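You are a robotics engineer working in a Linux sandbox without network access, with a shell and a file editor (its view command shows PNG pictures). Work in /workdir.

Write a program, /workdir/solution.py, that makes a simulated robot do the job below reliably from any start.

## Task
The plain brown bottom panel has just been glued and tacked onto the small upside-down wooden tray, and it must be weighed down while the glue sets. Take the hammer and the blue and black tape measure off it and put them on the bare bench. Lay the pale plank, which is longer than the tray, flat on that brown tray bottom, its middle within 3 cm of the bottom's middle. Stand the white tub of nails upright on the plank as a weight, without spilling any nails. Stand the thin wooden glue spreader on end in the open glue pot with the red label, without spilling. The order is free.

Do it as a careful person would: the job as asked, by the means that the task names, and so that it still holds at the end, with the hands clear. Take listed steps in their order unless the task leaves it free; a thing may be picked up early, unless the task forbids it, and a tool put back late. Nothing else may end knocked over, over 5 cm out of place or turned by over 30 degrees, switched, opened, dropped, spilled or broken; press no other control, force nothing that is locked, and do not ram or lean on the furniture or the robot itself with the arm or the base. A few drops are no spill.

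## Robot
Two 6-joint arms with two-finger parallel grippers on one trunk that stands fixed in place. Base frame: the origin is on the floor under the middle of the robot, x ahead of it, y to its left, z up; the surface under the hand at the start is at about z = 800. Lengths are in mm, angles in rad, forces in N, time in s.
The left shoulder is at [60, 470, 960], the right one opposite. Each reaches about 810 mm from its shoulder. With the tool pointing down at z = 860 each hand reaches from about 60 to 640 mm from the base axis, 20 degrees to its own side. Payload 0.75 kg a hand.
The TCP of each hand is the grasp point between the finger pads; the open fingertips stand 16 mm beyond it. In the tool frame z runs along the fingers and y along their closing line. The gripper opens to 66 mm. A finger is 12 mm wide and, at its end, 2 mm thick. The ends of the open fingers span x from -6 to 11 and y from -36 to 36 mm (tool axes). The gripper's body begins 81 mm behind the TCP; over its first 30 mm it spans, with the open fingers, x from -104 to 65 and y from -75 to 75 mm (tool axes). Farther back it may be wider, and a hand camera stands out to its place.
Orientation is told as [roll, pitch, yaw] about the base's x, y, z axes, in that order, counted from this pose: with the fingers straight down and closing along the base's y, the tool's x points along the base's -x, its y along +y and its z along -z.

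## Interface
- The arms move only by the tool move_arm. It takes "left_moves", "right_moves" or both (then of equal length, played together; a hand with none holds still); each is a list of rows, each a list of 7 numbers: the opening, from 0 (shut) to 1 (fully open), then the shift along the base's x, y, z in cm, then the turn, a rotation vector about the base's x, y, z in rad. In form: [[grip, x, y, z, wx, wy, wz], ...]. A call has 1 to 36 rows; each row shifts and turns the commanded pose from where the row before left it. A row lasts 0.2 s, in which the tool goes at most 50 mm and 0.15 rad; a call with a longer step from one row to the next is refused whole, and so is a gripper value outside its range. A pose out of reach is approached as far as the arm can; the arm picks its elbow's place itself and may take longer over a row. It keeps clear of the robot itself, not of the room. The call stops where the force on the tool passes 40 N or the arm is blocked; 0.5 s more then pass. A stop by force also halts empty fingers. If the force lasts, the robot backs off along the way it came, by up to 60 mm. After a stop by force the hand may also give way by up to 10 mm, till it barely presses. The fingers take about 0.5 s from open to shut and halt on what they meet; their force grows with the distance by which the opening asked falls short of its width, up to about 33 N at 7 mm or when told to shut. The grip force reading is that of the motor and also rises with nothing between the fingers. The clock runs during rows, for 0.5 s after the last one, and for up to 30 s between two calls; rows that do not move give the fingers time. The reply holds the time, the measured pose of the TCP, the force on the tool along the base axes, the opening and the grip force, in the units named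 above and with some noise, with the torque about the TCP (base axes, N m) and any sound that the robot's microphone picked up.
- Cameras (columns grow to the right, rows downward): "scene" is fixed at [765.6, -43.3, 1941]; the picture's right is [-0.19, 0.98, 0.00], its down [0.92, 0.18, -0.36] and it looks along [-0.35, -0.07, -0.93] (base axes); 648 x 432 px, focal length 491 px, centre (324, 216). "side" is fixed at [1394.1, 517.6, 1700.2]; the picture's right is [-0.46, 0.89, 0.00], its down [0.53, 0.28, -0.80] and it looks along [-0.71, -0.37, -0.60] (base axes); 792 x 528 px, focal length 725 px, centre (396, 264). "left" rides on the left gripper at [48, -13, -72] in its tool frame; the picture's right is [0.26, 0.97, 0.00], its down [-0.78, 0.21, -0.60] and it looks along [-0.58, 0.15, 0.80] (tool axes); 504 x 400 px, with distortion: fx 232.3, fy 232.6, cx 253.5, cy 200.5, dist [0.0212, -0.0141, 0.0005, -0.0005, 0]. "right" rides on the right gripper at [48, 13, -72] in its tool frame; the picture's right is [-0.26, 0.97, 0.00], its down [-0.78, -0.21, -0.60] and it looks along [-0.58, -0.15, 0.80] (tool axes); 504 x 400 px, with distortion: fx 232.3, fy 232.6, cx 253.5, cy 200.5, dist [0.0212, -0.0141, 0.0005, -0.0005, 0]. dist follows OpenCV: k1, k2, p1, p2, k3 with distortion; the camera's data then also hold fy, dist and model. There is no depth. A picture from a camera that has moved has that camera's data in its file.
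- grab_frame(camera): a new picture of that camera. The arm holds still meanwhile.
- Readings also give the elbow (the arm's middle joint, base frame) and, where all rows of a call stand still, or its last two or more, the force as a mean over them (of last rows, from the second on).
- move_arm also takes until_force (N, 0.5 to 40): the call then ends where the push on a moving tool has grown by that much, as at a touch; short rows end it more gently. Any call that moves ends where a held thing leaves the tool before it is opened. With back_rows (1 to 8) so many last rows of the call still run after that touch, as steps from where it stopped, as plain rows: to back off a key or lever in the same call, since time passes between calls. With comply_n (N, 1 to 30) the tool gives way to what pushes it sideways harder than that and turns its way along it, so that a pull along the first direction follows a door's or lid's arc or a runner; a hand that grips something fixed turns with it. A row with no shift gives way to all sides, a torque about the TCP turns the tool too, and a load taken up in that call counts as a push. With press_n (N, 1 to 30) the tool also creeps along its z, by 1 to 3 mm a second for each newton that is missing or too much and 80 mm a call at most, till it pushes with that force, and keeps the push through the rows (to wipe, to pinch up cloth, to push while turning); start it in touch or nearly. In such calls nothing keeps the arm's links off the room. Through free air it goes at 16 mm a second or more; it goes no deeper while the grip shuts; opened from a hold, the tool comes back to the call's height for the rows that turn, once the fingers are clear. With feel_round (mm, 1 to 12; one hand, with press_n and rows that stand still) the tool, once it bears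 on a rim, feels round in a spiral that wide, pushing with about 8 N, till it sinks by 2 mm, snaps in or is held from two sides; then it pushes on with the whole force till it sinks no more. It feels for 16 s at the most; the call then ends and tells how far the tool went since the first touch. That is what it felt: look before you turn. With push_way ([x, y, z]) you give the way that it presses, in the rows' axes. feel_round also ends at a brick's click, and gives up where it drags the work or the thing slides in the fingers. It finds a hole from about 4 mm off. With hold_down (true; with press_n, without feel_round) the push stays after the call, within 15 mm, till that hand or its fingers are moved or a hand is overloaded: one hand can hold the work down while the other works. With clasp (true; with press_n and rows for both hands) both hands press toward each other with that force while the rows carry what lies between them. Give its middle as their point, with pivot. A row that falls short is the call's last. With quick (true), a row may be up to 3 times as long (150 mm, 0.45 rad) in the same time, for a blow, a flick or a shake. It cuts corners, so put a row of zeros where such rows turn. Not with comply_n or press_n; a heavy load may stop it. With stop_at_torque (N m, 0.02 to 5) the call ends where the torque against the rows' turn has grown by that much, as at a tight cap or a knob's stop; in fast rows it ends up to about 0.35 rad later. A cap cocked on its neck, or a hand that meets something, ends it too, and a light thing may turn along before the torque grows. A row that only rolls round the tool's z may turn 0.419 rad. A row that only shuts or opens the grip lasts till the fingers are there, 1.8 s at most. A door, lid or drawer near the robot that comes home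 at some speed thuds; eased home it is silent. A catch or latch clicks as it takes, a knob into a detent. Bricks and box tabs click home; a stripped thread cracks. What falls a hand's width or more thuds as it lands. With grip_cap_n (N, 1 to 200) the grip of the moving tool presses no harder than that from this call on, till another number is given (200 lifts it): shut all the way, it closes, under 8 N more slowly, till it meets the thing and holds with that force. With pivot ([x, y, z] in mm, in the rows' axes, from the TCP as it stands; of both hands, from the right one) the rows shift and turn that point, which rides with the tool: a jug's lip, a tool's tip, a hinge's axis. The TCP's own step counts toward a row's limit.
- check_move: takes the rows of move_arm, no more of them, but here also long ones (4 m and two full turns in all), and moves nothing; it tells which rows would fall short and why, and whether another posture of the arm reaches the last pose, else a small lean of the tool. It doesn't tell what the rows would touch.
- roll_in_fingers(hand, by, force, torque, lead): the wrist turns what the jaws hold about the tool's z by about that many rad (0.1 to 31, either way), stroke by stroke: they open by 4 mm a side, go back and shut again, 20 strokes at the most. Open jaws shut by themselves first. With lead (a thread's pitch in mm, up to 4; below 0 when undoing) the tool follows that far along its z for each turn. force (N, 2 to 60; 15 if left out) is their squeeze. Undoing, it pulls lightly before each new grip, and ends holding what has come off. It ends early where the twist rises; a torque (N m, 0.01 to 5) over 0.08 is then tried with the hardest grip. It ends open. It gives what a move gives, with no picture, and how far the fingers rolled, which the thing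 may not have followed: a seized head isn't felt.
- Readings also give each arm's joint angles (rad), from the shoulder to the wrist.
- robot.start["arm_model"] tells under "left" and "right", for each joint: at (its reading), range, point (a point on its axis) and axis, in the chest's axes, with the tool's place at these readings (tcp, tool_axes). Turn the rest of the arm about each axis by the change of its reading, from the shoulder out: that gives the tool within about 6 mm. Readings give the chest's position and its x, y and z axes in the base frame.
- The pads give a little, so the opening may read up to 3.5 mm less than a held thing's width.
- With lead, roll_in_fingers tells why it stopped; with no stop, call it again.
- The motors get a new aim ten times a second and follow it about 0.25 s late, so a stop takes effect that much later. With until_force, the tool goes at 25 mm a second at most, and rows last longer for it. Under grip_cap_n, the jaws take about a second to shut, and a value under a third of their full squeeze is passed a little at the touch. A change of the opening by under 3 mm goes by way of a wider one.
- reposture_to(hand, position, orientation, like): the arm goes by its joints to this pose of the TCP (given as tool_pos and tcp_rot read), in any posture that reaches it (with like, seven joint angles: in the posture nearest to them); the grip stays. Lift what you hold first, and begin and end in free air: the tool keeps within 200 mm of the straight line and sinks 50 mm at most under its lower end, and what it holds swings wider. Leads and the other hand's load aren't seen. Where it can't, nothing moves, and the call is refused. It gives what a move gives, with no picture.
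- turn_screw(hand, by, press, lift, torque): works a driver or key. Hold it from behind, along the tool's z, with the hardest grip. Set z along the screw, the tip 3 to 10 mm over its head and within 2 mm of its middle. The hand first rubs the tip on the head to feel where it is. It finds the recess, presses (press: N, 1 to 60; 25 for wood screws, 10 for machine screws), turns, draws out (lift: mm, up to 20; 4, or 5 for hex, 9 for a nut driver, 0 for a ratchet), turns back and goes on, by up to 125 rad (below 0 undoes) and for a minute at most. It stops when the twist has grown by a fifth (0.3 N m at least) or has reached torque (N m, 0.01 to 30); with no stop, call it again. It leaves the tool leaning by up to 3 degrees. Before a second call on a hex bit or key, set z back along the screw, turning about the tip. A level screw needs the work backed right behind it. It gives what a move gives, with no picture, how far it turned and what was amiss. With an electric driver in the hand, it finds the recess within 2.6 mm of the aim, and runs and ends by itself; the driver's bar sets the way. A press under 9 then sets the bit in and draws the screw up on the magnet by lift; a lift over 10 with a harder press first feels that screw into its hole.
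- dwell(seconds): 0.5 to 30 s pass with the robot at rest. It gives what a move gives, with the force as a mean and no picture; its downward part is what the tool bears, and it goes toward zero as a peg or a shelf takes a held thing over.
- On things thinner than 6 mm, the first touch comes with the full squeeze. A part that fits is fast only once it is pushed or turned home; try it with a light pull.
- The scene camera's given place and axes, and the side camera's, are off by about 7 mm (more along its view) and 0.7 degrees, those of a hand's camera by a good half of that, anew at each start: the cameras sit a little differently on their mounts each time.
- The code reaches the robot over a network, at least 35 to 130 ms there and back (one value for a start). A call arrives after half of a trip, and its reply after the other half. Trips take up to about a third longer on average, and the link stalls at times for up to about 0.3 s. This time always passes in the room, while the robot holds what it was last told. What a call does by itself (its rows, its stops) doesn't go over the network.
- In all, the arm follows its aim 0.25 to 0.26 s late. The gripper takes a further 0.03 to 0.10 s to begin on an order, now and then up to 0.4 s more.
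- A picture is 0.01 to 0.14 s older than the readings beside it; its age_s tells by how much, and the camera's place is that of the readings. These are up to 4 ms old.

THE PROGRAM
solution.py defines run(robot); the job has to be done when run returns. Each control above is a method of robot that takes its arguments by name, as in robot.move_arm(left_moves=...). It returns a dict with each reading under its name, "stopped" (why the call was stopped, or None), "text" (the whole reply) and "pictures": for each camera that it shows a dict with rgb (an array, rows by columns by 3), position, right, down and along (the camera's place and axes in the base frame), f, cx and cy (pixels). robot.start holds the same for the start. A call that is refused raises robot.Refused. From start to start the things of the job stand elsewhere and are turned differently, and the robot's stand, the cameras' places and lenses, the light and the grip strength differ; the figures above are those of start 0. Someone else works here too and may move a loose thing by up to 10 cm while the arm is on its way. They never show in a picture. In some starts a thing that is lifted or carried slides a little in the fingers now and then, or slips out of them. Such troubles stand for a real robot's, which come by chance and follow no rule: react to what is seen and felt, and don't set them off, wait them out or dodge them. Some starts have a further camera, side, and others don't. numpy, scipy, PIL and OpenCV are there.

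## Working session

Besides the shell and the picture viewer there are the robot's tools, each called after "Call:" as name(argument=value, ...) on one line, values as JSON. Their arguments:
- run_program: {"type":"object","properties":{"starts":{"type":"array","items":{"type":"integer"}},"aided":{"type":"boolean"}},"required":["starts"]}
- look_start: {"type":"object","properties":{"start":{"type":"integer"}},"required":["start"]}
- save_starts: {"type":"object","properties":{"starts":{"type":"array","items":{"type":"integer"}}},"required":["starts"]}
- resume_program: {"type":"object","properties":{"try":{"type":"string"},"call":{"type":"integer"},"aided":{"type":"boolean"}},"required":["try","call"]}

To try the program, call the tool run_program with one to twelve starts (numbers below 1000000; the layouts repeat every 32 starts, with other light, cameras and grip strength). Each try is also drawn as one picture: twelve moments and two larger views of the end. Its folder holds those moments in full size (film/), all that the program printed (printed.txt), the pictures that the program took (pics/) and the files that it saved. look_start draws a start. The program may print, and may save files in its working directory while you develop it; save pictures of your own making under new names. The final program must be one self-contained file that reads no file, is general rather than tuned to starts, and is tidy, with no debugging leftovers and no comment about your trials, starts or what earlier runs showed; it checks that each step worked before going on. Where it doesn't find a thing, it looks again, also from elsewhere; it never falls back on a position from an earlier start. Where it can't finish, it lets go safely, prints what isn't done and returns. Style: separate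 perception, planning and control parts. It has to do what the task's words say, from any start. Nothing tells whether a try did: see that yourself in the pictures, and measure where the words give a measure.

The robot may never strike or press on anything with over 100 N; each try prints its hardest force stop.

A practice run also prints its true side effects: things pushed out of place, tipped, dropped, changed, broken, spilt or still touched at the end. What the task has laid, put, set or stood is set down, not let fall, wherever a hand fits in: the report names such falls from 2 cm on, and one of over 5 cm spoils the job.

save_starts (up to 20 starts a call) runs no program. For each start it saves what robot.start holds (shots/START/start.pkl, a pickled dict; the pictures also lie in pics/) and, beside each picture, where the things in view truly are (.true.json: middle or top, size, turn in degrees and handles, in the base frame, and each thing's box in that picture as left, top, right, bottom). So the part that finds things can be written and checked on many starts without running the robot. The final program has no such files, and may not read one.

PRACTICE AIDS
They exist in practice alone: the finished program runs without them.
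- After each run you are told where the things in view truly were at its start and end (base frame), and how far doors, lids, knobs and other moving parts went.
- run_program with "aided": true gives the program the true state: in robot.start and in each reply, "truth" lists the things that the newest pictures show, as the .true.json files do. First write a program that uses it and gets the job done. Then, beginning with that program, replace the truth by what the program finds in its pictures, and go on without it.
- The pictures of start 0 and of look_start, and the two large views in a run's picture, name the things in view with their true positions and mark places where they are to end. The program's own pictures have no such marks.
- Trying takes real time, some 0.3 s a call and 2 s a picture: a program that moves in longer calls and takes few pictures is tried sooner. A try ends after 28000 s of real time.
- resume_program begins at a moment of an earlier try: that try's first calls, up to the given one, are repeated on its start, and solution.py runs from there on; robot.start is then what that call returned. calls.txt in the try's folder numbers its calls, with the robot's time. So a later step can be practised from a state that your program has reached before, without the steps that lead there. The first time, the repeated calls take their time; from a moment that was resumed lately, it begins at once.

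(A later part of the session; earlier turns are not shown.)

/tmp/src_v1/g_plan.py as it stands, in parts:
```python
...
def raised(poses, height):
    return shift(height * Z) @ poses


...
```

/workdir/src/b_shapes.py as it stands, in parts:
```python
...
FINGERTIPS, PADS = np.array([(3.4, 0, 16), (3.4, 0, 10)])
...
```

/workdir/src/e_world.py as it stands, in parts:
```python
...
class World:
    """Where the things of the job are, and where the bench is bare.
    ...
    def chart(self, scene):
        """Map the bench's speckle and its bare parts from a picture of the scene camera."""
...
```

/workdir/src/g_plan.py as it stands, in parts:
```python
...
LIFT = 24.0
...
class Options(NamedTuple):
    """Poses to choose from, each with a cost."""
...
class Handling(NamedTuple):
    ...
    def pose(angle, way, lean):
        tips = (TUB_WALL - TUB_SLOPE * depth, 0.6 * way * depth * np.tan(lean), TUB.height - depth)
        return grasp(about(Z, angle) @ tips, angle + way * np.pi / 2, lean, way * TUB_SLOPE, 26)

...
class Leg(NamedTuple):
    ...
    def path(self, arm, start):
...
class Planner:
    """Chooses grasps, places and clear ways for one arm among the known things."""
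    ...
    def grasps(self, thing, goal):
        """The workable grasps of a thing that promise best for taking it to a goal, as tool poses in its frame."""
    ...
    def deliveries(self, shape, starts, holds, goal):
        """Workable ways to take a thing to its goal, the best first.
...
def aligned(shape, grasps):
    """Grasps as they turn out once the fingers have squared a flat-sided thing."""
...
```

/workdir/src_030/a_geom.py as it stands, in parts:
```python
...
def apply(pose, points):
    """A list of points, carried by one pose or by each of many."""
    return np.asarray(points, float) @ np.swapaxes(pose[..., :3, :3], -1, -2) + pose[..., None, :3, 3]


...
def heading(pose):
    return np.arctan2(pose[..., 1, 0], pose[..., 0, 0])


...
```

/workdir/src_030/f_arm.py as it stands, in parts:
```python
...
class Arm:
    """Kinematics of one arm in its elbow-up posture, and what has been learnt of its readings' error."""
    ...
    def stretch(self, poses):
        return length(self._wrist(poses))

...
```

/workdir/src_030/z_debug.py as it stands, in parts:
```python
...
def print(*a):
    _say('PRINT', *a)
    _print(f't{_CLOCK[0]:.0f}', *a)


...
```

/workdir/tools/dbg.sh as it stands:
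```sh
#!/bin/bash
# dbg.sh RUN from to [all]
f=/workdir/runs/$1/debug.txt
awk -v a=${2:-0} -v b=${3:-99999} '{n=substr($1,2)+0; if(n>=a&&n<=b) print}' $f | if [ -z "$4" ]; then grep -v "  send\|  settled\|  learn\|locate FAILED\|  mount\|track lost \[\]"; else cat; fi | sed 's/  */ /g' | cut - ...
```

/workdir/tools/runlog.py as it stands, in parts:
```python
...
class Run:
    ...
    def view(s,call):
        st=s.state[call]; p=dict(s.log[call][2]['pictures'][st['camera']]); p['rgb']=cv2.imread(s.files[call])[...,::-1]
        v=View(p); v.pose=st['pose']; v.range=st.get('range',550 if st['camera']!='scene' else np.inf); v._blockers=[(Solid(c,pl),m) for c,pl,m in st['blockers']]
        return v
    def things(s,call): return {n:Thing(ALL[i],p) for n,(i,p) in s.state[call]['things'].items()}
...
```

```bash
cd /workdir; W=175 tools/dbg.sh 033_start30049 76 106 all | grep -v "track\|learn\|locate\|PRINT"
```

```text
[76 t187] STOPPED stopped in row 5 (right hand): the force on the tool passed its limit at 40 N (the readings are from after the stop); the commanded pose is now the measured 
[77 t187] HELD hammer [628. -74. 873.] -78 tilt 1.9 TRUE [630.0, -81.0, 872.0] yaw 102.0 tilt 2 z [859.0, 886.0] open 22.4
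[79 t190] send r 8 [-0.4 0.6 41.1 0. 0.2 0.2] -> [561. 11.1 889.5] F [ 1.5 1.1 -12.1] open 22.4
[79 t190] settled 6 5.5
[80 t192] STOPPED stopped in row 4 (right hand): the force on the tool passed its limit at 40 N (the readings are from after the stop); the commanded pose is now the measured 
[81 t192] HELD hammer [618. -84. 874.] -80 tilt 5.0 TRUE [621.0, -91.0, 874.0] yaw 100.0 tilt 5 z [855.0, 893.0] open 22.4
[83 t195] send r 8 [-0.3 0.5 39.8 0.1 0.2 0.2] -> [557. 5.4 898.5] F [ 0.2 -0.5 -9.4] open 22.4
[83 t195] settled 6 3.9
[84 t197] STOPPED stopped in row 5 (right hand): the force on the tool passed its limit at 40 N (the readings are from after the stop); the commanded pose is now the measured 
[85 t197] HELD hammer [608. -98. 878.] -83 tilt 7.5 TRUE [610.0, -104.0, 877.0] yaw 97.0 tilt 8 z [854.0, 900.0] open 22.4
[87 t200] send r 8 [-0.3 0.5 37.1 0.1 0.2 0.2] -> [551.4 -5.3 900. ] F [ -7.1 -7. -10. ] open 22.4
[87 t200] settled 6 5.4
[88 t202] STOPPED stopped in row 4 (right hand): the force on the tool passed its limit at 40 N (the readings are from after the stop); the commanded pose is now the measured 
[89 t202] HELD hammer [ 602. -104. 883.] -83 tilt 10.1 TRUE [605.0, -110.0, 887.0] yaw 97.0 tilt 5 z [865.0, 909.0] open 22.2
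[91 t205] send r 8 [-0.2 0.5 36.3 0.1 0.1 0.2] -> [546.4 -9.5 910.2] F [-11. -14.4 -8.6] open 22.5
[92 t206] send r 2 [ -0.4 -2. -11.7 0.8 -0.9 -0.4] -> [544.8 -11.9 891.9] F [18. 22.8 -5. ] open 22.5
[93 t206] send r 1 [ 1.1 0.8 6.3 0.7 -0.9 0. ] -> [546. -11.7 891.1] F [21.9 28.6 -5.9] open 22.5
[93 t206] settled 6 7.2
[94 t211] send r 17 [-120.3 -213.6 5.7 6.2 -11.4 -0.2] -> [ 424.2 -220.4 917.7] F [10.9 11.2 -8.7] open 22.5
[95 t213] send r 5 [ -2.2 -4. -25.8 -1.3 1.2 -0.3] -> [ 421.9 -225. 907.8] F [-1.8 -0.2 0.9] open 22.3
[95 t213] settled 6 16.7
[96 t215] send r 6 [ 0.9 1.5 -62.6 -1.3 0.7 0.3] -> [ 421.5 -226.8 842.5] F [ 1.2 -2.7 2.9] open 22.4
[96 t215] settled 6 2.1
[97 t215] HELD hammer [ 478. -319. 834.] -83 tilt 0.3 TRUE [480.0, -325.0, 836.0] yaw 96.0 tilt 2 z [822.0, 850.0] open 22.4
[98 t215] settled 2.5 2.3
[99 t216] send r 1 [ 1. 1.7 -6.4 -0.1 -0.1 -0. ] -> [ 419.9 -227.9 831.7] F [-4.9 -6.2 4.9] open 22.4
[100 t217] send r 1 [ 2. 3.3 -3.6 0.3 -0.6 0.2] -> [ 421.2 -225.1 828.1] F [-5.4 -8.4 4.4] open 22.4
[101 t218] send r 1 [ 0. 0. -3. 0. 0. 0.] -> [ 421.2 -225.1 824.4] F [-5.9 -8.1 4.6] open 22.4
[102 t218] send r 1 [ 0. 0. -3. 0. 0. 0.] -> [ 421.3 -225.1 821.8] F [-6.3 -7.8 4. ] open 22.4
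[103 t219] send r 1 [ 0. 0. -3. 0. 0. 0.] -> [ 421.3 -225.2 818.3] F [-6.3 -8.3 5. ] open 22.4
[104 t220] send r 1 [ 0. 0. -3. 0. 0. 0.] -> [ 421.8 -224.4 817.9] F [-6.8 -8.8 7.8] open 22.4
[105 t221] send r 1 [ 0. 0. -3. 0. 0. 0.] -> [ 422.9 -223.8 818. ] F [-9.3 -8.1 11.7] open 22.4
[106 t221] send r 1 [0. 0. 5. 0. 0. 0.] -> [ 422.9 -223.8 817.9] F [-2.8 -3.1 1.5] open 22.4
[106 t221] LOWERED [ 1.1 0.9 -1. -0.1 -0.6 0.1] hammer [ 482. -316. 811.] -83
```

Call:
run_program(starts=[30412,30445,30478,30511,30544,30577,30610,30643,30676,30709,30742,30775], aided=true)

```text
start 30412: the program ran to its end; ended at 573 s after 268 calls; force stops 0; side effects: none; picture: runs/034_start30412/film.png
truly, at the start (base frame, mm): tape measure middle [460.0, -144.0, 885.0], turned 90.0 degrees; concrete bench top [930.0, 60.0, 800.0], turned 90.0 degrees; hammer middle [535.0, -132.0, 863.0], turned 90.0 degrees; plank middle [321.0, -157.0, 810.0], turned 90.0 degrees; tray bottom middle [510.0, -84.0, 849.0], turned 90.0 degrees; nail tub middle [520.0, 237.0, 827.0], turned 178.0 degrees; glue spreader middle [315.0, 382.0, 805.0], turned -53.0 degrees; glue pot top [353.0, 132.0, 804.0], turned 132.0 degrees; glue pot middle [353.0, 132.0, 858.0], turned 132.0 degrees; sanding block middle [310.0, -570.0, 815.0], turned 98.0 degrees; tray frame middle [480.0, -635.0, 823.0], turned 94.0 degrees; long slat middle [445.0, -910.0, 806.0], turned 88.0 degrees; short slat middle [300.0, -950.0, 806.0], turned 86.0 degrees; short slat middle [370.0, -955.0, 806.0], turned 93.0 degrees; tray frame middle [510.0, -84.0, 823.0], turned 90.0 degrees; long slat middle [520.0, -915.0, 806.0], turned 92.0 degrees
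truly, at the end (base frame, mm): tape measure middle [545.0, -329.0, 833.0], turned 90.0 degrees; hammer middle [384.0, -427.0, 811.0], turned 19.0 degrees; plank middle [512.0, -84.0, 862.0], turned 90.0 degrees; tray bottom middle [510.0, -84.0, 849.0], turned 90.0 degrees; nail tub middle [513.0, -91.0, 899.0], turned -158.0 degrees; glue spreader middle [361.0, 118.0, 898.0], turned -56.0 degrees; glue pot top [353.0, 132.0, 804.0], turned 132.0 degrees; timber block middle [350.0, 800.0, 822.0], turned 95.0 degrees; sanding block middle [310.0, -570.0, 815.0], turned 98.0 degrees; short slat middle [300.0, -950.0, 806.0], turned 86.0 degrees
t207 Setback: the hammer slipped out of the fingers
t573 cpu 262 calls 269

start 30445: the program ran to its end; ended at 569 s after 278 calls; force stops 0; side effects: none; picture: runs/034_start30445/film.png
truly, at the start (base frame, mm): tape measure middle [511.0, -222.0, 885.0], turned 90.0 degrees; concrete bench top [980.0, 10.0, 800.0], turned 90.0 degrees; hammer middle [586.0, -210.0, 863.0], turned 90.0 degrees; plank middle [301.0, -237.0, 810.0], turned 90.0 degrees; tray bottom middle [560.0, -162.0, 849.0], turned 90.0 degrees; nail tub middle [588.0, 92.0, 827.0], turned 97.0 degrees; glue spreader middle [491.0, 399.0, 805.0], turned -73.0 degrees; glue pot top [436.0, 164.0, 804.0], turned -44.0 degrees; glue pot middle [436.0, 164.0, 858.0], turned -44.0 degrees; tray frame middle [560.0, -162.0, 823.0], turned 90.0 degrees; dry leaf middle [669.0, -430.0, 805.0], turned 26.0 degrees
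truly, at the end (base frame, mm): tape measure middle [533.0, -433.0, 833.0], turned 90.0 degrees; concrete bench top [980.0, 10.0, 800.0], turned 90.0 degrees; hammer middle [420.0, -214.0, 811.0], turned 97.0 degrees; plank middle [564.0, -161.0, 862.0], turned 89.0 degrees; tray bottom middle [560.0, -162.0, 849.0], turned 90.0 degrees; nail tub middle [564.0, -160.0, 899.0], turned 13.0 degrees; glue spreader middle [450.0, 151.0, 905.0], turned -34.0 degrees; glue pot top [436.0, 164.0, 804.0], turned -44.0 degrees; timber block middle [400.0, 750.0, 822.0], turned 95.0 degrees; sanding block middle [360.0, -620.0, 815.0], turned 98.0 degrees
t174 Not where it was: hammer
t486 Not where it was: glue spreader
t569 cpu 246 calls 279

start 30478: the program ran to its end; ended at 597 s after 291 calls; force stops 0; side effects: none; picture: runs/034_start30478/film.png
truly, at the start (base frame, mm): tape measure middle [460.0, -171.0, 885.0], turned 90.0 degrees; concrete bench top [930.0, 10.0, 800.0], turned 90.0 degrees; hammer middle [535.0, -159.0, 863.0], turned 90.0 degrees; plank middle [358.0, -197.0, 810.0], turned 90.0 degrees; tray bottom middle [510.0, -111.0, 849.0], turned 90.0 degrees; nail tub middle [553.0, 176.0, 827.0], turned 172.0 degrees; glue spreader middle [321.0, 323.0, 805.0], turned 179.0 degrees; glue pot top [312.0, 139.0, 804.0], turned 71.0 degrees; glue pot middle [312.0, 139.0, 858.0], turned 71.0 degrees; tray frame middle [510.0, -111.0, 823.0], turned 90.0 degrees; dry leaf middle [618.0, -430.0, 805.0], turned 26.0 degrees
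truly, at the end (base frame, mm): tape measure middle [421.0, -460.0, 833.0], turned 91.0 degrees; concrete bench top [930.0, 10.0, 800.0], turned 90.0 degrees; hammer middle [573.0, -449.0, 811.0], turned 106.0 degrees; plank middle [514.0, -118.0, 862.0], turned 90.0 degrees; tray bottom middle [510.0, -111.0, 849.0], turned 90.0 degrees; nail tub middle [514.0, -113.0, 899.0], turned 124.0 degrees; glue spreader middle [319.0, 123.0, 897.0], turned -63.0 degrees; glue pot top [312.0, 139.0, 804.0], turned 71.0 degrees; sanding block middle [310.0, -620.0, 815.0], turned 98.0 degrees; short slat middle [300.0, -1000.0, 806.0], turned 86.0 degrees
t494 Setback: the glue spreader slipped out of the fingers
t597 cpu 245 calls 292

start 30511: the program ran to its end; ended at 884 s after 428 calls; force stops 12, the hardest at 40 N; side effects: none; picture: runs/034_start30511/film.png
truly, at the start (base frame, mm): tape measure middle [510.0, -176.0, 885.0], turned 90.0 degrees; concrete bench top [980.0, 60.0, 800.0], turned 90.0 degrees; hammer middle [585.0, -164.0, 863.0], turned 90.0 degrees; plank middle [330.0, -156.0, 810.0], turned 90.0 degrees; tray bottom middle [560.0, -116.0, 849.0], turned 90.0 degrees; nail tub middle [609.0, 106.0, 827.0], turned -152.0 degrees; glue spreader middle [506.0, 379.0, 805.0], turned -89.0 degrees; glue pot top [335.0, 197.0, 804.0], turned -116.0 degrees; glue pot middle [335.0, 197.0, 858.0], turned -116.0 degrees; tray frame middle [560.0, -116.0, 823.0], turned 90.0 degrees; dry leaf middle [668.0, -380.0, 805.0], turned 26.0 degrees; sanding block middle [360.0, -570.0, 815.0], turned 98.0 degrees
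truly, at the end (base frame, mm): tape measure middle [545.0, -372.0, 833.0], turned 92.0 degrees; concrete bench top [980.0, 60.0, 800.0], turned 90.0 degrees; hammer middle [407.0, -373.0, 811.0], turned 60.0 degrees; plank middle [546.0, -110.0, 862.0], turned -75.0 degrees; tray bottom middle [560.0, -116.0, 849.0], turned 90.0 degrees; nail tub middle [548.0, -117.0, 899.0], turned 150.0 degrees; glue spreader middle [352.0, 188.0, 905.0], turned -33.0 degrees; glue pot top [335.0, 197.0, 804.0], turned -116.0 degrees; timber block middle [400.0, 800.0, 822.0], turned 95.0 degrees; short slat middle [350.0, -950.0, 806.0], turned 86.0 degrees
t324 Setback: the right arm stopped in row 11 (right hand): the force on the tool passed its limit at 40 N (the readings are from after the stop); the commanded pose is now the measured one
t333 Setback: the right arm stopped in row 4 (right hand): the force on the tool passed its limit at 40 N (the readings are from after the stop); the commanded pose is now the measured one
t341 Setback: the right arm stopped in row 7 (right hand): the force on the tool passed its limit at 40 N (the readings are from after the stop); the commanded pose is now the measured one
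t354 Setback: the right arm stopped in row 6 (right hand): the force on the tool passed its limit at 40 N (the readings are from after the stop); the commanded pose is now the measured one
t359 Setback: the right arm stopped in row 6 (right hand): the force on the tool passed its limit at 40 N (the readings are from after the stop); the commanded pose is now the measured one
t364 Setback: the right arm stopped in row 6 (right hand): the force on the tool passed its limit at 40 N (the readings are from after the stop); the commanded pose is now the measured one
t372 Setback: the right arm stopped in row 7 (right hand): the force on the tool passed its limit at 40 N (the readings are from after the stop); the commanded pose is now the measured one
t378 Setback: the right arm stopped in row 6 (right hand): the force on the tool passed its limit at 40 N (the readings are from after the stop); the commanded pose is now the measured one
t387 Setback: the right arm stopped in row 7 (right hand): the force on the tool passed its limit at 40 N (the readings are from after the stop); the commanded pose is now the measured one
t394 Setback: the right arm stopped in row 5 (right hand): the force on the tool passed its limit at 40 N (the readings are from after the stop); the commanded pose is now the measured one
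t402 Setback: the right arm stopped in row 4 (right hand): the force on the tool passed its limit at 40 N (the readings are from after the stop); the commanded pose is now the measured one
t407 Setback: the right arm stopped in row 6 (right hand): the force on the tool passed its limit at 40 N (the readings are from after the stop); the commanded pose is now the measured one
t407 Setback: the place for the plank cannot be made sure of
t734 Setback: not where it was: glue spreader
t786 Setback: not where it was: glue spreader
t884 cpu 343 calls 429

start 30544: the program ran to its end; ended at 515 s after 273 calls; force stops 0; side effects: none; picture: runs/034_start30544/film.png
truly, at the start (base frame, mm): tape measure middle [460.0, -67.0, 885.0], turned 90.0 degrees; concrete bench top [930.0, 10.0, 800.0], turned 90.0 degrees; hammer middle [536.0, -55.0, 863.0], turned 90.0 degrees; plank middle [278.0, 21.0, 810.0], turned 90.0 degrees; tray bottom middle [510.0, -7.0, 849.0], turned 90.0 degrees; nail tub middle [531.0, 219.0, 827.0], turned 164.0 degrees; glue spreader middle [506.0, 453.0, 805.0], turned -125.0 degrees; glue pot top [380.0, 304.0, 804.0], turned -156.0 degrees; tray frame middle [510.0, -7.0, 823.0], turned 90.0 degrees; glue pot middle [380.0, 304.0, 858.0], turned -156.0 degrees
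truly, at the end (base frame, mm): tape measure middle [529.0, -271.0, 833.0], turned 90.0 degrees; concrete bench top [930.0, 10.0, 800.0], turned 90.0 degrees; hammer middle [385.0, 123.0, 811.0], turned 91.0 degrees; plank middle [510.0, -8.0, 862.0], turned 76.0 degrees; tray bottom middle [510.0, -7.0, 849.0], turned 90.0 degrees; nail tub middle [513.0, -12.0, 899.0], turned 178.0 degrees; glue spreader middle [384.0, 288.0, 898.0], turned -75.0 degrees; glue pot top [380.0, 304.0, 804.0], turned -156.0 degrees; timber block middle [350.0, 750.0, 822.0], turned 95.0 degrees; sanding block middle [310.0, -620.0, 815.0], turned 98.0 degrees; short slat middle [300.0, -1000.0, 806.0], turned 86.0 degrees
t515 cpu 210 calls 274

start 30577: the program ran to its end; ended at 622 s after 314 calls; force stops 0; side effects: none; picture: runs/034_start30577/film.png
truly, at the start (base frame, mm): tape measure middle [460.0, -128.0, 885.0], turned 90.0 degrees; concrete bench top [930.0, 60.0, 800.0], turned 90.0 degrees; hammer middle [535.0, -116.0, 863.0], turned 90.0 degrees; plank middle [374.0, -147.0, 810.0], turned 90.0 degrees; tray bottom middle [510.0, -68.0, 849.0], turned 90.0 degrees; nail tub middle [483.0, 169.0, 827.0], turned -70.0 degrees; glue spreader middle [359.0, 474.0, 805.0], turned 35.0 degrees; glue pot top [261.0, 148.0, 804.0], turned -2.0 degrees; glue pot middle [261.0, 148.0, 858.0], turned -2.0 degrees; sanding block middle [310.0, -570.0, 815.0], turned 98.0 degrees; tray frame middle [480.0, -635.0, 823.0], turned 94.0 degrees; tray frame middle [510.0, -68.0, 823.0], turned 90.0 degrees; long slat middle [445.0, -910.0, 806.0], turned 88.0 degrees; short slat middle [300.0, -950.0, 806.0], turned 86.0 degrees; short slat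 middle [370.0, -955.0, 806.0], turned 93.0 degrees; long slat middle [520.0, -915.0, 806.0], turned 92.0 degrees
truly, at the end (base frame, mm): tape measure middle [285.0, -286.0, 833.0], turned 90.0 degrees; concrete bench top [930.0, 60.0, 800.0], turned 90.0 degrees; hammer middle [453.0, -368.0, 811.0], turned 69.0 degrees; plank middle [511.0, -83.0, 862.0], turned 76.0 degrees; tray bottom middle [510.0, -68.0, 849.0], turned 90.0 degrees; nail tub middle [511.0, -80.0, 899.0], turned -47.0 degrees; glue spreader middle [274.0, 161.0, 897.0], turned 55.0 degrees; glue pot top [261.0, 148.0, 804.0], turned -2.0 degrees; timber block middle [350.0, 800.0, 822.0], turned 95.0 degrees; short slat middle [300.0, -950.0, 806.0], turned 86.0 degrees; sanding block middle [310.0, -570.0, 815.0], turned 98.0 degrees; short slat middle [370.0, -955.0, 806.0], turned 93.0 degrees
t407 Setback: the glue spreader slipped out of the fingers
t472 Not where it was: glue spreader
t510 Setback: the glue spreader has swung in the fingers
t622 cpu 251 calls 315

start 30610: the program ran to its end; ended at 474 s after 242 calls; force stops 0; side effects: none; picture: runs/034_start30610/film.png
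truly, at the start (base frame, mm): tape measure middle [461.0, -154.0, 885.0], turned 90.0 degrees; concrete bench top [930.0, 60.0, 800.0], turned 90.0 degrees; hammer middle [536.0, -142.0, 863.0], turned 90.0 degrees; plank middle [325.0, -76.0, 810.0], turned 90.0 degrees; tray bottom middle [510.0, -94.0, 849.0], turned 90.0 degrees; nail tub middle [560.0, 186.0, 827.0], turned -99.0 degrees; glue spreader middle [339.0, 458.0, 805.0], turned 171.0 degrees; glue pot top [349.0, 197.0, 804.0], turned -171.0 degrees; glue pot middle [349.0, 197.0, 858.0], turned -171.0 degrees; tray frame middle [510.0, -94.0, 823.0], turned 90.0 degrees; glue pot lid middle [650.0, 450.0, 805.0], turned 90.0 degrees
truly, at the end (base frame, mm): tape measure middle [541.0, -344.0, 833.0], turned 89.0 degrees; hammer middle [410.0, -383.0, 811.0], turned 82.0 degrees; plank middle [510.0, -95.0, 862.0], turned 89.0 degrees; tray bottom middle [510.0, -94.0, 849.0], turned 90.0 degrees; nail tub middle [510.0, -95.0, 899.0], turned -69.0 degrees; glue spreader middle [348.0, 215.0, 897.0], turned 104.0 degrees; glue pot top [349.0, 197.0, 804.0], turned -171.0 degrees; timber block middle [350.0, 800.0, 822.0], turned 95.0 degrees; sanding block middle [310.0, -570.0, 815.0], turned 98.0 degrees; short slat middle [300.0, -950.0, 806.0], turned 86.0 degrees
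t253 Not where it was: plank
t261 Not where it was: plank
t474 cpu 207 calls 243

start 30643: the program ran to its end; ended at 620 s after 321 calls; force stops 0; side effects: none; picture: runs/034_start30643/film.png
truly, at the start (base frame, mm): tape measure middle [457.0, -259.0, 885.0], turned 86.0 degrees; concrete bench top [930.0, 10.0, 800.0], turned 90.0 degrees; hammer middle [536.0, -261.0, 863.0], turned 90.0 degrees; plank middle [376.0, -154.0, 810.0], turned 90.0 degrees; tray bottom middle [510.0, -213.0, 849.0], turned 90.0 degrees; nail tub middle [544.0, 43.0, 827.0], turned 71.0 degrees; glue spreader middle [496.0, 283.0, 805.0], turned 92.0 degrees; glue pot top [285.0, 26.0, 804.0], turned -124.0 degrees; glue pot middle [285.0, 26.0, 858.0], turned -124.0 degrees; tray frame middle [510.0, -213.0, 823.0], turned 90.0 degrees
truly, at the end (base frame, mm): tape measure middle [371.0, -408.0, 833.0], turned 85.0 degrees; hammer middle [468.0, -501.0, 811.0], turned 15.0 degrees; plank middle [508.0, -211.0, 862.0], turned 90.0 degrees; tray bottom middle [510.0, -213.0, 849.0], turned 90.0 degrees; nail tub middle [520.0, -205.0, 899.0], turned 31.0 degrees; glue spreader middle [283.0, 7.0, 906.0], turned -86.0 degrees; glue pot top [285.0, 26.0, 804.0], turned -124.0 degrees; timber block middle [350.0, 750.0, 822.0], turned 95.0 degrees; sanding block middle [310.0, -620.0, 815.0], turned 98.0 degrees; short slat middle [300.0, -1000.0, 806.0], turned 86.0 degrees
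t413 Setback: the glue spreader has swung in the fingers
t502 Setback: the glue spreader has swung in the fingers
t620 cpu 232 calls 322

start 30676: the program ran to its end; ended at 432 s after 224 calls; force stops 0; side effects: none; picture: runs/034_start30676/film.png
truly, at the start (base frame, mm): tape measure middle [450.0, -133.0, 885.0], turned 93.0 degrees; concrete bench top [930.0, 60.0, 800.0], turned 90.0 degrees; hammer middle [535.0, -114.0, 863.0], turned 90.0 degrees; plank middle [286.0, -109.0, 810.0], turned 90.0 degrees; tray bottom middle [510.0, -66.0, 849.0], turned 90.0 degrees; nail tub middle [575.0, 198.0, 827.0], turned -168.0 degrees; glue spreader middle [301.0, 348.0, 805.0], turned 158.0 degrees; glue pot top [269.0, 226.0, 804.0], turned 113.0 degrees; glue pot middle [269.0, 226.0, 858.0], turned 113.0 degrees; tray frame middle [510.0, -66.0, 823.0], turned 90.0 degrees
truly, at the end (base frame, mm): tape measure middle [528.0, -350.0, 833.0], turned 92.0 degrees; concrete bench top [930.0, 60.0, 800.0], turned 90.0 degrees; hammer middle [399.0, -361.0, 811.0], turned 85.0 degrees; plank middle [509.0, -63.0, 862.0], turned 90.0 degrees; tray bottom middle [510.0, -66.0, 849.0], turned 90.0 degrees; nail tub middle [512.0, -69.0, 899.0], turned 151.0 degrees; glue spreader middle [273.0, 210.0, 898.0], turned -83.0 degrees; glue pot top [269.0, 226.0, 804.0], turned 113.0 degrees; timber block middle [350.0, 800.0, 822.0], turned 95.0 degrees; sanding block middle [310.0, -570.0, 815.0], turned 98.0 degrees; short slat middle [300.0, -950.0, 806.0], turned 86.0 degrees; short slat middle [370.0, -955.0, 806.0], turned 93.0 degrees
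t432 cpu 187 calls 225

start 30709: the program ran to its end; ended at 533 s after 277 calls; force stops 0; side effects: none; picture: runs/034_start30709/film.png
truly, at the start (base frame, mm): tape measure middle [460.0, -80.0, 885.0], turned 90.0 degrees; concrete bench top [930.0, 60.0, 800.0], turned 90.0 degrees; hammer middle [535.0, -68.0, 863.0], turned 90.0 degrees; plank middle [274.0, -79.0, 810.0], turned 90.0 degrees; tray bottom middle [510.0, -20.0, 849.0], turned 90.0 degrees; nail tub middle [489.0, 216.0, 827.0], turned -152.0 degrees; glue spreader middle [454.0, 455.0, 805.0], turned 141.0 degrees; glue pot top [284.0, 224.0, 804.0], turned -38.0 degrees; glue pot middle [284.0, 224.0, 858.0], turned -38.0 degrees; tray frame middle [510.0, -20.0, 823.0], turned 90.0 degrees; dry leaf middle [618.0, -380.0, 805.0], turned 26.0 degrees
truly, at the end (base frame, mm): tape measure middle [503.0, -270.0, 833.0], turned 90.0 degrees; hammer middle [409.0, -291.0, 811.0], turned 94.0 degrees; plank middle [512.0, -16.0, 862.0], turned 83.0 degrees; tray bottom middle [510.0, -20.0, 849.0], turned 90.0 degrees; nail tub middle [509.0, -22.0, 899.0], turned -165.0 degrees; glue spreader middle [296.0, 213.0, 898.0], turned -51.0 degrees; glue pot top [284.0, 224.0, 804.0], turned -38.0 degrees; timber block middle [350.0, 800.0, 822.0], turned 95.0 degrees; short slat middle [300.0, -950.0, 806.0], turned 86.0 degrees; sanding block middle [310.0, -570.0, 815.0], turned 98.0 degrees; short slat middle [370.0, -955.0, 806.0], turned 93.0 degrees
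t533 cpu 222 calls 278

start 30742: the program ran to its end; ended at 511 s after 267 calls; force stops 0; side effects: none; picture: runs/034_start30742/film.png
truly, at the start (base frame, mm): tape measure middle [407.0, -100.0, 885.0], turned 90.0 degrees; concrete bench top [930.0, 10.0, 800.0], turned 90.0 degrees; hammer middle [482.0, -88.0, 863.0], turned 90.0 degrees; plank middle [278.0, -117.0, 810.0], turned 90.0 degrees; tray bottom middle [457.0, -40.0, 849.0], turned 90.0 degrees; nail tub middle [490.0, 179.0, 827.0], turned -91.0 degrees; glue spreader middle [432.0, 430.0, 805.0], turned 162.0 degrees; glue pot top [349.0, 152.0, 804.0], turned -146.0 degrees; glue pot middle [349.0, 152.0, 858.0], turned -146.0 degrees; tray frame middle [457.0, -40.0, 823.0], turned 90.0 degrees
truly, at the end (base frame, mm): tape measure middle [539.0, -257.0, 833.0], turned 78.0 degrees; hammer middle [422.0, -378.0, 811.0], turned 90.0 degrees; plank middle [459.0, -41.0, 862.0], turned 90.0 degrees; tray bottom middle [457.0, -40.0, 849.0], turned 90.0 degrees; nail tub middle [461.0, -44.0, 899.0], turned -90.0 degrees; glue spreader middle [356.0, 137.0, 898.0], turned -63.0 degrees; glue pot top [349.0, 152.0, 804.0], turned -146.0 degrees; timber block middle [350.0, 750.0, 822.0], turned 95.0 degrees; sanding block middle [310.0, -620.0, 815.0], turned 98.0 degrees; short slat middle [300.0, -1000.0, 806.0], turned 86.0 degrees
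t510 cpu 213 calls 268

start 30775: the program ran to its end; ended at 667 s after 309 calls; force stops 0; side effects: none; picture: runs/034_start30775/film.png
truly, at the start (base frame, mm): tape measure middle [510.0, -148.0, 885.0], turned 90.0 degrees; concrete bench top [980.0, 10.0, 800.0], turned 90.0 degrees; hammer middle [585.0, -136.0, 863.0], turned 90.0 degrees; plank middle [383.0, -229.0, 810.0], turned 90.0 degrees; tray bottom middle [560.0, -88.0, 849.0], turned 90.0 degrees; nail tub middle [592.0, 247.0, 827.0], turned -28.0 degrees; glue spreader middle [419.0, 347.0, 805.0], turned 82.0 degrees; glue pot top [334.0, 204.0, 804.0], turned 160.0 degrees; glue pot middle [334.0, 204.0, 858.0], turned 160.0 degrees; tray frame middle [560.0, -88.0, 823.0], turned 90.0 degrees
truly, at the end (base frame, mm): tape measure middle [524.0, -472.0, 833.0], turned 90.0 degrees; concrete bench top [980.0, 10.0, 800.0], turned 90.0 degrees; hammer middle [469.0, -427.0, 811.0], turned 59.0 degrees; plank middle [559.0, -93.0, 862.0], turned 89.0 degrees; tray bottom middle [560.0, -88.0, 849.0], turned 90.0 degrees; nail tub middle [559.0, -87.0, 899.0], turned -87.0 degrees; glue spreader middle [350.0, 204.0, 898.0], turned -2.0 degrees; glue pot top [334.0, 204.0, 804.0], turned 160.0 degrees; timber block middle [400.0, 750.0, 822.0], turned 95.0 degrees; sanding block middle [360.0, -620.0, 815.0], turned 98.0 degrees
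t144 Setback: the tape measure slipped out of the fingers
t667 cpu 260 calls 310
```

```bash
cd /workdir; grep -n "PLAN\|TAKEN\|STOPPED\|HELD\|LOWERED" runs/034_start30511/debug.txt | sed 's/  */ /g; s/: the force.*//' | cut -d: -f2- | cut -c1-170 | sed -n '9,75p'
```

```text
[101 t241] PLAN plank plank_goal ('right', 5.8, 'tips', array([0. , 0. , 9.2]), 'z', array([-4.7, 1.2, -8.8]), 'direct', True)
[122 t301] TAKEN plank open 54.0 grip 25.0
[128 t324] STOPPED stopped in row 11 (right hand)
[129 t324] HELD plank [ 488. -113. 878.] -35 tilt 6.0 TRUE [487.0, -124.0, 876.0] yaw -34.0 tilt 6 z [859.0, 894.0] open 54.0
[135 t333] STOPPED stopped in row 4 (right hand)
[136 t333] HELD plank [ 487. -113. 881.] -35 tilt 6.8 TRUE [486.0, -124.0, 879.0] yaw -35.0 tilt 6 z [862.0, 896.0] open 53.9
[141 t341] STOPPED stopped in row 7 (right hand)
[142 t341] HELD plank [ 493. -111. 874.] -40 tilt 7.4 TRUE [491.0, -122.0, 873.0] yaw -40.0 tilt 7 z [855.0, 890.0] open 53.9
[146 t354] STOPPED stopped in row 6 (right hand)
[147 t354] HELD plank [ 497. -110. 877.] -45 tilt 8.2 TRUE [496.0, -121.0, 874.0] yaw -45.0 tilt 4 z [859.0, 890.0] open 53.6
[150 t359] STOPPED stopped in row 6 (right hand)
[151 t359] HELD plank [ 494. -110. 881.] -45 tilt 10.2 TRUE [493.0, -121.0, 878.0] yaw -44.0 tilt 6 z [863.0, 892.0] open 53.8
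[154 t364] STOPPED stopped in row 6 (right hand)
[155 t364] HELD plank [ 491. -111. 878.] -46 tilt 12.5 TRUE [490.0, -122.0, 875.0] yaw -45.0 tilt 8 z [861.0, 889.0] open 53.8
[160 t372] STOPPED stopped in row 7 (right hand)
[161 t372] HELD plank [ 501. -109. 896.] -51 tilt 10.3 TRUE [500.0, -120.0, 893.0] yaw -50.0 tilt 6 z [878.0, 908.0] open 53.8
[164 t378] STOPPED stopped in row 6 (right hand)
[165 t378] HELD plank [ 498. -109. 887.] -51 tilt 12.4 TRUE [497.0, -120.0, 885.0] yaw -50.0 tilt 8 z [871.0, 899.0] open 53.8
[170 t387] STOPPED stopped in row 7 (right hand)
[171 t387] HELD plank [ 507. -108. 901.] -55 tilt 10.4 TRUE [507.0, -118.0, 899.0] yaw -55.0 tilt 6 z [883.0, 914.0] open 53.8
[176 t394] STOPPED stopped in row 5 (right hand)
[177 t394] HELD plank [ 510. -106. 896.] -57 tilt 10.6 TRUE [509.0, -117.0, 894.0] yaw -56.0 tilt 6 z [879.0, 909.0] open 53.8
[182 t402] STOPPED stopped in row 4 (right hand)
[183 t402] HELD plank [ 510. -106. 901.] -58 tilt 11.1 TRUE [510.0, -116.0, 899.0] yaw -57.0 tilt 7 z [883.0, 915.0] open 53.8
[186 t407] STOPPED stopped in row 6 (right hand)
[187 t407] HELD plank [ 508. -106. 894.] -58 tilt 13.3 TRUE [507.0, -117.0, 891.0] yaw -57.0 tilt 9 z [876.0, 906.0] open 53.8
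[196 t422] HELD plank [412. -44. 830.] -88 tilt 0.4 TRUE [412.0, -52.0, 827.0] yaw -87.0 tilt 4 z [814.0, 840.0] open 53.8
[205 t429] LOWERED [ 3.5 4.3 6. 0.9 -0.9 -0.1] plank [419. -36. 816.] -88
[214 t445] PLAN plank plank_goal ('right', 5.6, 'tips', array([ 0. , 0. , 10.7]), 'z', array([-3.4, 1.9, -9.2]), 'direct', True)
[232 t493] TAKEN plank open 54.7 grip 25.0
[238 t503] HELD plank [ 549. -104. 885.] -76 tilt 0.3 TRUE [549.0, -113.0, 886.0] yaw -74.0 tilt 1 z [873.0, 899.0] open 54.7
[246 t512] LOWERED [ 1.3 1.7 3.3 0.6 -0.7 -0.2] plank [ 550. -101. 865.] -76
[254 t530] PLAN nail tub tub_goal ('left', 1.4, 'tips', array([-53.3, 30.8, 27. ]), 'z', array([ 1.9, -1.1, -9.8]), 'direct', False)
[271 t582] TAKEN nail tub open 3.4 grip 24.9
[279 t600] HELD nail tub [368. -22. 847.] -30 tilt 0.5 TRUE [363.0, -35.0, 839.0] yaw 172.0 tilt 1 z [810.0, 868.0] open 2.8
[287 t607] LOWERED [ 3.1 -1.8 7.3 -0.8 -0.9 0.1] nail tub [373. -27. 836.] -30
[293 t621] PLAN nail tub tub_goal ('right', 0.2, 'tips', array([ 30.8, -53.3, 27. ]), 'z', array([-1.1, 1.9, -9.8]), 'direct', True)
[310 t657] TAKEN nail tub open 3.3 grip 24.9
[317 t668] HELD nail tub [ 547. -104. 924.] -61 tilt 0.2 TRUE [545.0, -115.0, 919.0] yaw 150.0 tilt 1 z [890.0, 948.0] open 2.5
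[325 t684] LOWERED [ 1.6 -0.2 4.8 0.3 -0.7 -0.3] nail tub [ 549. -106. 904.] -61
[331 t698] PLAN glue spreader pot_goal ('left', 0.9, 'tips', array([-42. , 0. , 4.2]), 'z', array([ 3.4, 0. , -9.4]), 'direct', True)
[357 t747] PLAN glue spreader pot_goal ('left', 0.9, 'tips', array([-42. , 0. , 4.2]), 'z', array([ 3.4, 0. , -9.4]), 'direct', True)
[383 t798] PLAN glue spreader pot_goal ('left', 0.9, 'tips', array([-42. , 0. , 4.2]), 'z', array([ 3.4, 0. , -9.4]), 'direct', True)
[400 t830] HELD glue spre [509. 386. 803.] 91 tilt 0.3 TRUE [507.0, 379.0, 805.0] yaw -88.0 tilt 0 z [800.0, 810.0] open 13.4
[400 t830] TAKEN glue spreader open 13.4 grip 25.2
[408 t853] HELD glue spre [ 338. 207. 1053.] 141 tilt 89.9 TRUE [334.0, 201.0, 1060.0] yaw 46.0 tilt 90 z [956.0, 1163.0] open 13.4
[419 t866] LOWERED [ 1. -1.2 -6.1 0.3 -0.5 -0.1] glue spre [340. 204. 903.] 29
```

View /workdir/runs/034_start30511/film.png

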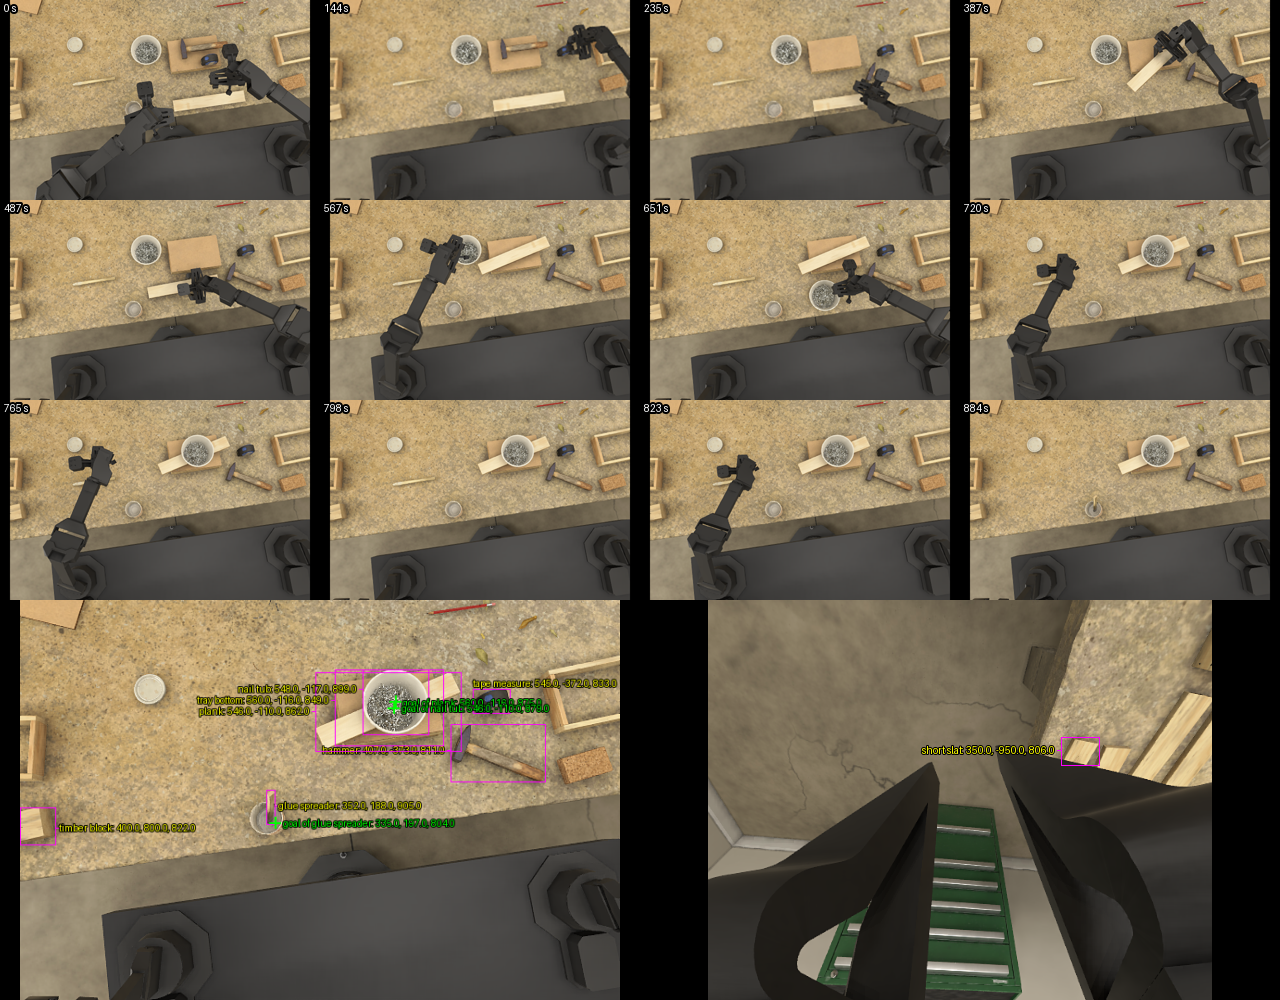

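```bash
cd /workdir; cat tools/runlog.py; echo ------; cat tools/plan0.py; echo -----; cat tools/world0.py | head -40
```

```text
from det0 import *
from i_job import *
np.set_printoptions(suppress=True,linewidth=190,precision=1)
ALL=[shape for shapes in SHAPES.values() for shape in shapes]+[SPREADER_IN_POT]
TNAME={'tray':'tray bottom'}
class Run:
    def __init__(s,name):
        s.name=name; s.dir='/workdir/runs/'+name
        s.log,s.states=pickle.load(open(s.dir+'/log.pkl','rb'))
        k=int(name[:3]); M=[0,1,2,3,6,6,7,8,9,11] if k<=14 else [0,1,2,3,6,7,8,9,11] if k<=23 else [0,1,2,3,4,5,6,7,8,9,11] if k<=25 else range(12)
        for st in s.states:
            st['things']={n:(M[i],p) for n,(i,p) in st['things'].items()}
            if st.get('load'): st['load']=(M[st['load'][0]],st['load'][1])
        f=sorted((x for x in glob.glob(s.dir+'/pics/*.png') if '/000_' not in x),key=lambda x:int(os.path.basename(x).split('_')[0]))
        s.files={st['call']:x for st,x in zip(s.states,f)}; s.state={st['call']:st for st in s.states}
    def view(s,call):
        st=s.state[call]; p=dict(s.log[call][2]['pictures'][st['camera']]); p['rgb']=cv2.imread(s.files[call])[...,::-1]
        v=View(p); v.pose=st['pose']; v.range=st.get('range',550 if st['camera']!='scene' else np.inf); v._blockers=[(Solid(c,pl),m) for c,pl,m in st['blockers']]
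        return v
    def things(s,call): return {n:Thing(ALL[i],p) for n,(i,p) in s.state[call]['things'].items()}
    def truth(s,call): return {t['name']:t for t in s.log[call][2].get('truth',[]) if 'centre' in t}
KEY={v:k for k,v in NAMES.items()}; MINE={k:SH[k].name for k in SH}
def to_map(r):
    """planar similarity truth->map from the first survey"""
    c=[s['call'] for s in r.states if s['camera']=='scene'][1]; T=r.things(c); tr={}
    for s in r.states[:6]: tr.update(r.truth(s['call']))
    A=[];B=[]
    for n in ('tray bottom','plank','nail tub','glue pot','tape measure','hammer'):
        m=MINE[KEY[n]]
        if n in tr and m in T:
            b=apply(T[m].pose,[T[m].shape.middle])[0,:2]
            if length(b-tr[n]['centre'][:2])<40: A.append(tr[n]['centre'][:2]); B.append(b)
    A=np.array(A)@(1,1j);B=np.array(B)@(1,1j); a,b=A-A.mean(),B-B.mean(); k=(np.vdot(a,b)+1e4)/(np.vdot(a,a)+1e4)
    return lambda p:(lambda z:np.array([z.real,z.imag]))(k*(p[0]+1j*p[1]-A.mean())+B.mean()), np.angle(k)
def true_things(r):
    """for each state the true resting things in the map frame"""
    f,dy=to_map(r); last={}; out={}; hs=r.things([s['call'] for s in r.states if s['camera']=='scene'][1]).get('hammer')
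    for s in r.states:
        tr=r.truth(s['call']); fresh=set()
        for n,t in tr.items():
            if n not in KEY: continue
            k=KEY[n]; sh=hs.shape if k=='hammer' and hs else SH[k]; foot=t['foot_top_z'][0] if k!='tray' else 800
            rest=[h for h in (800,852,872) if abs(foot-h)<3]
            if not rest or t['tilt']>2: last.pop(sh.name,None); continue
            R=about(Z,np.radians(t['yaw'])+dy+(np.pi if k in('hammer','spreader') else 0))
            p=np.r_[f(t['centre']),0]-R@sh.middle; p[2]=rest[0]
            last[sh.name]=Thing(sh,frame(R,p)); fresh.add(sh.name)
        out[s['call']]=(dict(last),fresh)
    return out
------
from det0 import *
from i_job import *
from types import SimpleNamespace as NS
np.set_printoptions(suppress=True,linewidth=170,precision=1)
def layout(s):
    d,th=load(s); w=World()
    for s2 in starts():
        if all(v in th for v in NAMES.values()): break
        if s2%32==s%32: th={**load(s2)[1],**th}
    w.things={t.name:t for t in (true_thing(n,th[NAMES[n]]) for n in SH if NAMES[n] in th)}
    bare=np.zeros(World.ROOM_GRID.shape[:2],np.uint8); G=World.ROOM_GRID; bare[(G[...,0]>th['concrete bench']['top'][0]-680+5)&(G[...,1]>-510)&(G[...,1]<620)&(length(G[...,:2]-(618,-380))>50)]=1
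    return d,w,bare
def one(s):
    d,w,B0=layout(s); G=World.ROOM_GRID
    T0=list(w.things.values()); relays=[]
    P=[Planner(Arm(d,h),w) for h in('left','right')]; msg=f'{s:3d}'
    job=Job.__new__(Job); job.world=w; job.hands=[NS(planner=p) for p in P]; job.tries=Counter()
    while True:
        t0=time.time(); bare=B0.copy()
        for t in w.things.values(): bare[np.min([b.distance(G+Z*(t.place[2]-800+t.shape.height*.6)) for b in t.bodies],0)<6]=0
        w._room=5*cv2.distanceTransform(bare,cv2.DIST_L2,5)
        n,pl=job.next_move()
        if not pl: break
        job.tries[n]+=1; t=w.things[n]
        p=P[pl.side=='right']; G_=pl.grasp
        dl=p.delivery(raised(t.pose@G_,LIFT),Thing(t.shape,inverse(aligned(t.shape,G_))),pl.goal(w,t,p.arm))
        if not dl: msg+=f' | {n[:2]} NODELIVERY'; break
        placed,route=dl
        lean=np.degrees(np.arcsin(-G_[2,0])); tilt=np.degrees(np.arcsin(G_[2,1])); top=max(l.end[2,3] for l in route)-(t.pose@G_)[2,3]
        msg+=f' | {n.split()[-1][:2]} {p.arm.side[0]}{pl.cost:.1f} l{lean:.0f}'+(f' t{abs(tilt):.0f} x{(G_@np.r_[FINGERTIPS,1])[0]:.0f}' if t.shape is not TUB else '')+(f' h{top:.0f}' if 97<top<260 else '')+(f' d{length(placed.place-t.place):.0f}' if n=='hammer' else '')+(f' {time.time()-t0:.0f}s' if time.time()-t0>8 else '')
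        P_=[raised(t.pose@G_,LIFT)]+[l.end for l in route]; ST=p.arm.stretch(np.concatenate([l.path(p.arm,a) for l,a in zip(route,P_)]+[np.array(P_)])); msg+=f' S{ST[0]:.0f}/{ST.max():.0f}/{p.arm.stretch(P_[-1]):.0f}' if ST.max()>555 else ''
        w.put(placed)
        relays.append(placed)
    if job.undone(): msg+=f' UNDONE {job.undone()}'
    im=np.full((300,620,3),60,np.uint8); im[cv2.warpAffine(B0,np.float32([[2.5,0,-165],[0,2.5,-25]]),(620,300))>0]=140
    px=lambda p:((p[:,1::-1]+(620,-200))/2).astype(np.int32)
    for L,c in ((T0,(0,255,255)),(relays,(255,0,0)),(w.things.values(),(0,0,255))):
        for t in L:
            for b in t.bodies: cv2.polylines(im,[cv2.convexHull(px(b.corners))],True,c,1)
    return msg,im,s
if __name__=='__main__':
    R=Pool(2).map(one,[int(a) for a in sys.argv[1:]] or range(32),1)
    for m,_,_ in R: print(m)
    mont([r[1] for r in R[:12]],3,'/workdir/view/plan.png',0.8,labels=[r[2] for r in R])
-----
from det0 import *
from f_arm import *
import e_world
def rpose(r,h): return frame(Rotation.from_euler('xyz',r[h+'_tcp_rot']).as_matrix()@TOOL_DOWN, r[h+'_tool_pos'])
def arm_bodies(arm,pose):
    pts=arm.links(arm.joints(pose))[1]; cube=box(*[(-35,35)]*3)
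    return [Solid(np.r_[a+cube,b+cube]) for a,b in (pts[1:3],pts[2:4])]+[b.at(pose) for b in PALM+finger_bodies(66)]
def one(s):
    d,th=load(s); v=View(d['pictures']['scene'])
    v.blockers=[(b,12) for h in('left','right') for b in arm_bodies(Arm(d,h),rpose(d,h))]
    w=World(); t=time.time(); w.update(SHAPES,[v]); t=time.time()-t; w.chart(v); msg=''; sc={}
    for n in SH:
        if NAMES[n] not in th: continue
        tt=true_thing(n,th[NAMES[n]]); vis=v.sees(apply(tt.pose,tt.shape.skin)).mean(); f=w.things.get(tt.name)
        if f is None:
            if vis>0.85: msg+=f' {n} missed(vis {vis:.2f})'
            continue
        e=length(f.place-tt.place); ey=abs(wrapped(heading(f.pose)-heading(tt.pose),SH[n].period)) if SH[n].period else 0
        score=w._rate(f,[v])[1]
        if e>45 or ey>0.2 or abs(f.place[2]-tt.place[2])>5 or (f.shape is TAPE_ON_SIDE): msg+=f' {n} WRONG(vis {vis:.2f} at {f.place.round()} e {e:.0f} {ey:.2f} score {score and round(score,2)})'
        elif score and vis>.85: sc[n]=score
    im=sample(v.rgb,v.project(World.ROOM_GRID))[...,::-1].copy(); im[w._room<1]=im[w._room<1]*0.5+np.array([0,0,127]); im[w._room>20]=im[w._room>20]*0.8+np.array([0,50,0])
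    return s,msg,t,sc,im
if __name__=='__main__':
    res=Pool(2).map(one,starts()[:int(sys.argv[1])])
    for s,m,t,sc,im in res:
        if m: print(s,m)
    print('time',np.mean([r[2] for r in res]))
    for n in SH: print(n,np.percentile([r[3][n] for r in res if n in r[3]],[0,5,50,100]).round(2))
    mont([r[4] for r in res[:28]],4,'/workdir/view/bare.png',labels=[r[0] for r in res])
```

```bash
cd /workdir; export OMP_NUM_THREADS=1; cat > tools/halfturn.py <<'E'
from runlog import *
import g_plan
r=Run(sys.argv[1]); call=int(sys.argv[2]); name=sys.argv[3]; goal_for=globals()[sys.argv[4]]
w=World(); w.things=r.things(max(c for c in r.state if c<=call)); st=r.log[0][2]
w.chart(r.view(max(c for c in r.state if c<=call and r.state[c]['camera']=='scene')))
for n,t in w.things.items(): print(n,t.middle.round(),np.degrees(heading(t.pose)).round())
for side in ('right','left'):
    p=Planner(Arm(st,side),w); t=w.things[name]; goal=goal_for(w,t,p.arm)
    print(side,'places',len(goal.places.costs),goal.places.costs[:6])
    G=p.grasps(t,goal); print('grasps',len(G.costs))
    if not len(G.costs): continue
    for g,c in list(zip(*G))[:8]: print('  ',round(c,2),(t.pose@g)[:3,2]*10,(t.pose@g)[:3,0]*10,apply(g,[FINGERTIPS])[0])
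    lifted=Options(raised(t.pose@G.poses,LIFT),G.costs)
    for cost,i,placed,route in islice(p.deliveries(t.shape,lifted,aligned(t.shape,G.poses),goal),10):
        P=[lifted.poses[i]]+[l.end for l in route]; path=np.concatenate([l.path(p.arm,a) for l,a in zip(route,P)]); S=p.arm.stretch(path)
        print(f'{cost:.2f} hold {i} z',lifted.poses[i][:3,2]*10,'yaw',np.degrees(heading(placed.pose)).round(),placed.place.round(),'stretch',S[0].round(),S.max().round(),S[-1].round(),'top',path[:,2,3].max().round())
E
cd tools; python3 halfturn.py 034_start30511 101 plank plank_goal
```

```text
tray [ 559. -103.  826.] 89.0
plank [ 331. -141.  810.] 90.0
nail tub [608. 114. 827.] 0.0
tape measure [ 541. -355.  834.] 93.0
hammer [ 402. -354.  812.] -120.0
glue pot [338. 205. 858.] 0.0
glue spreader [508. 386. 804.] 90.0
right places 0 []Traceback (most recent call last):
  File "/workdir/tools/halfturn.py", line 10, in <module>
    G=p.grasps(t,goal); print('grasps',len(G.costs))
  File "/workdir/src/g_plan.py", line 307, in grasps
    onward = np.minimum((goal.places.costs[some] + self.arm.strain(hovers)).min(1), 12)
                        ~~~~~~~~~~~~~~~~~~~~~~~~~~~~~~~~~~~~~~~~~~~~~~~~~~~~~~~^^^
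    return umr_minimum(a, axis, None, out, keepdims, initial, where)
ValueError: zero-size array to reduction operation minimum which has no identity
```

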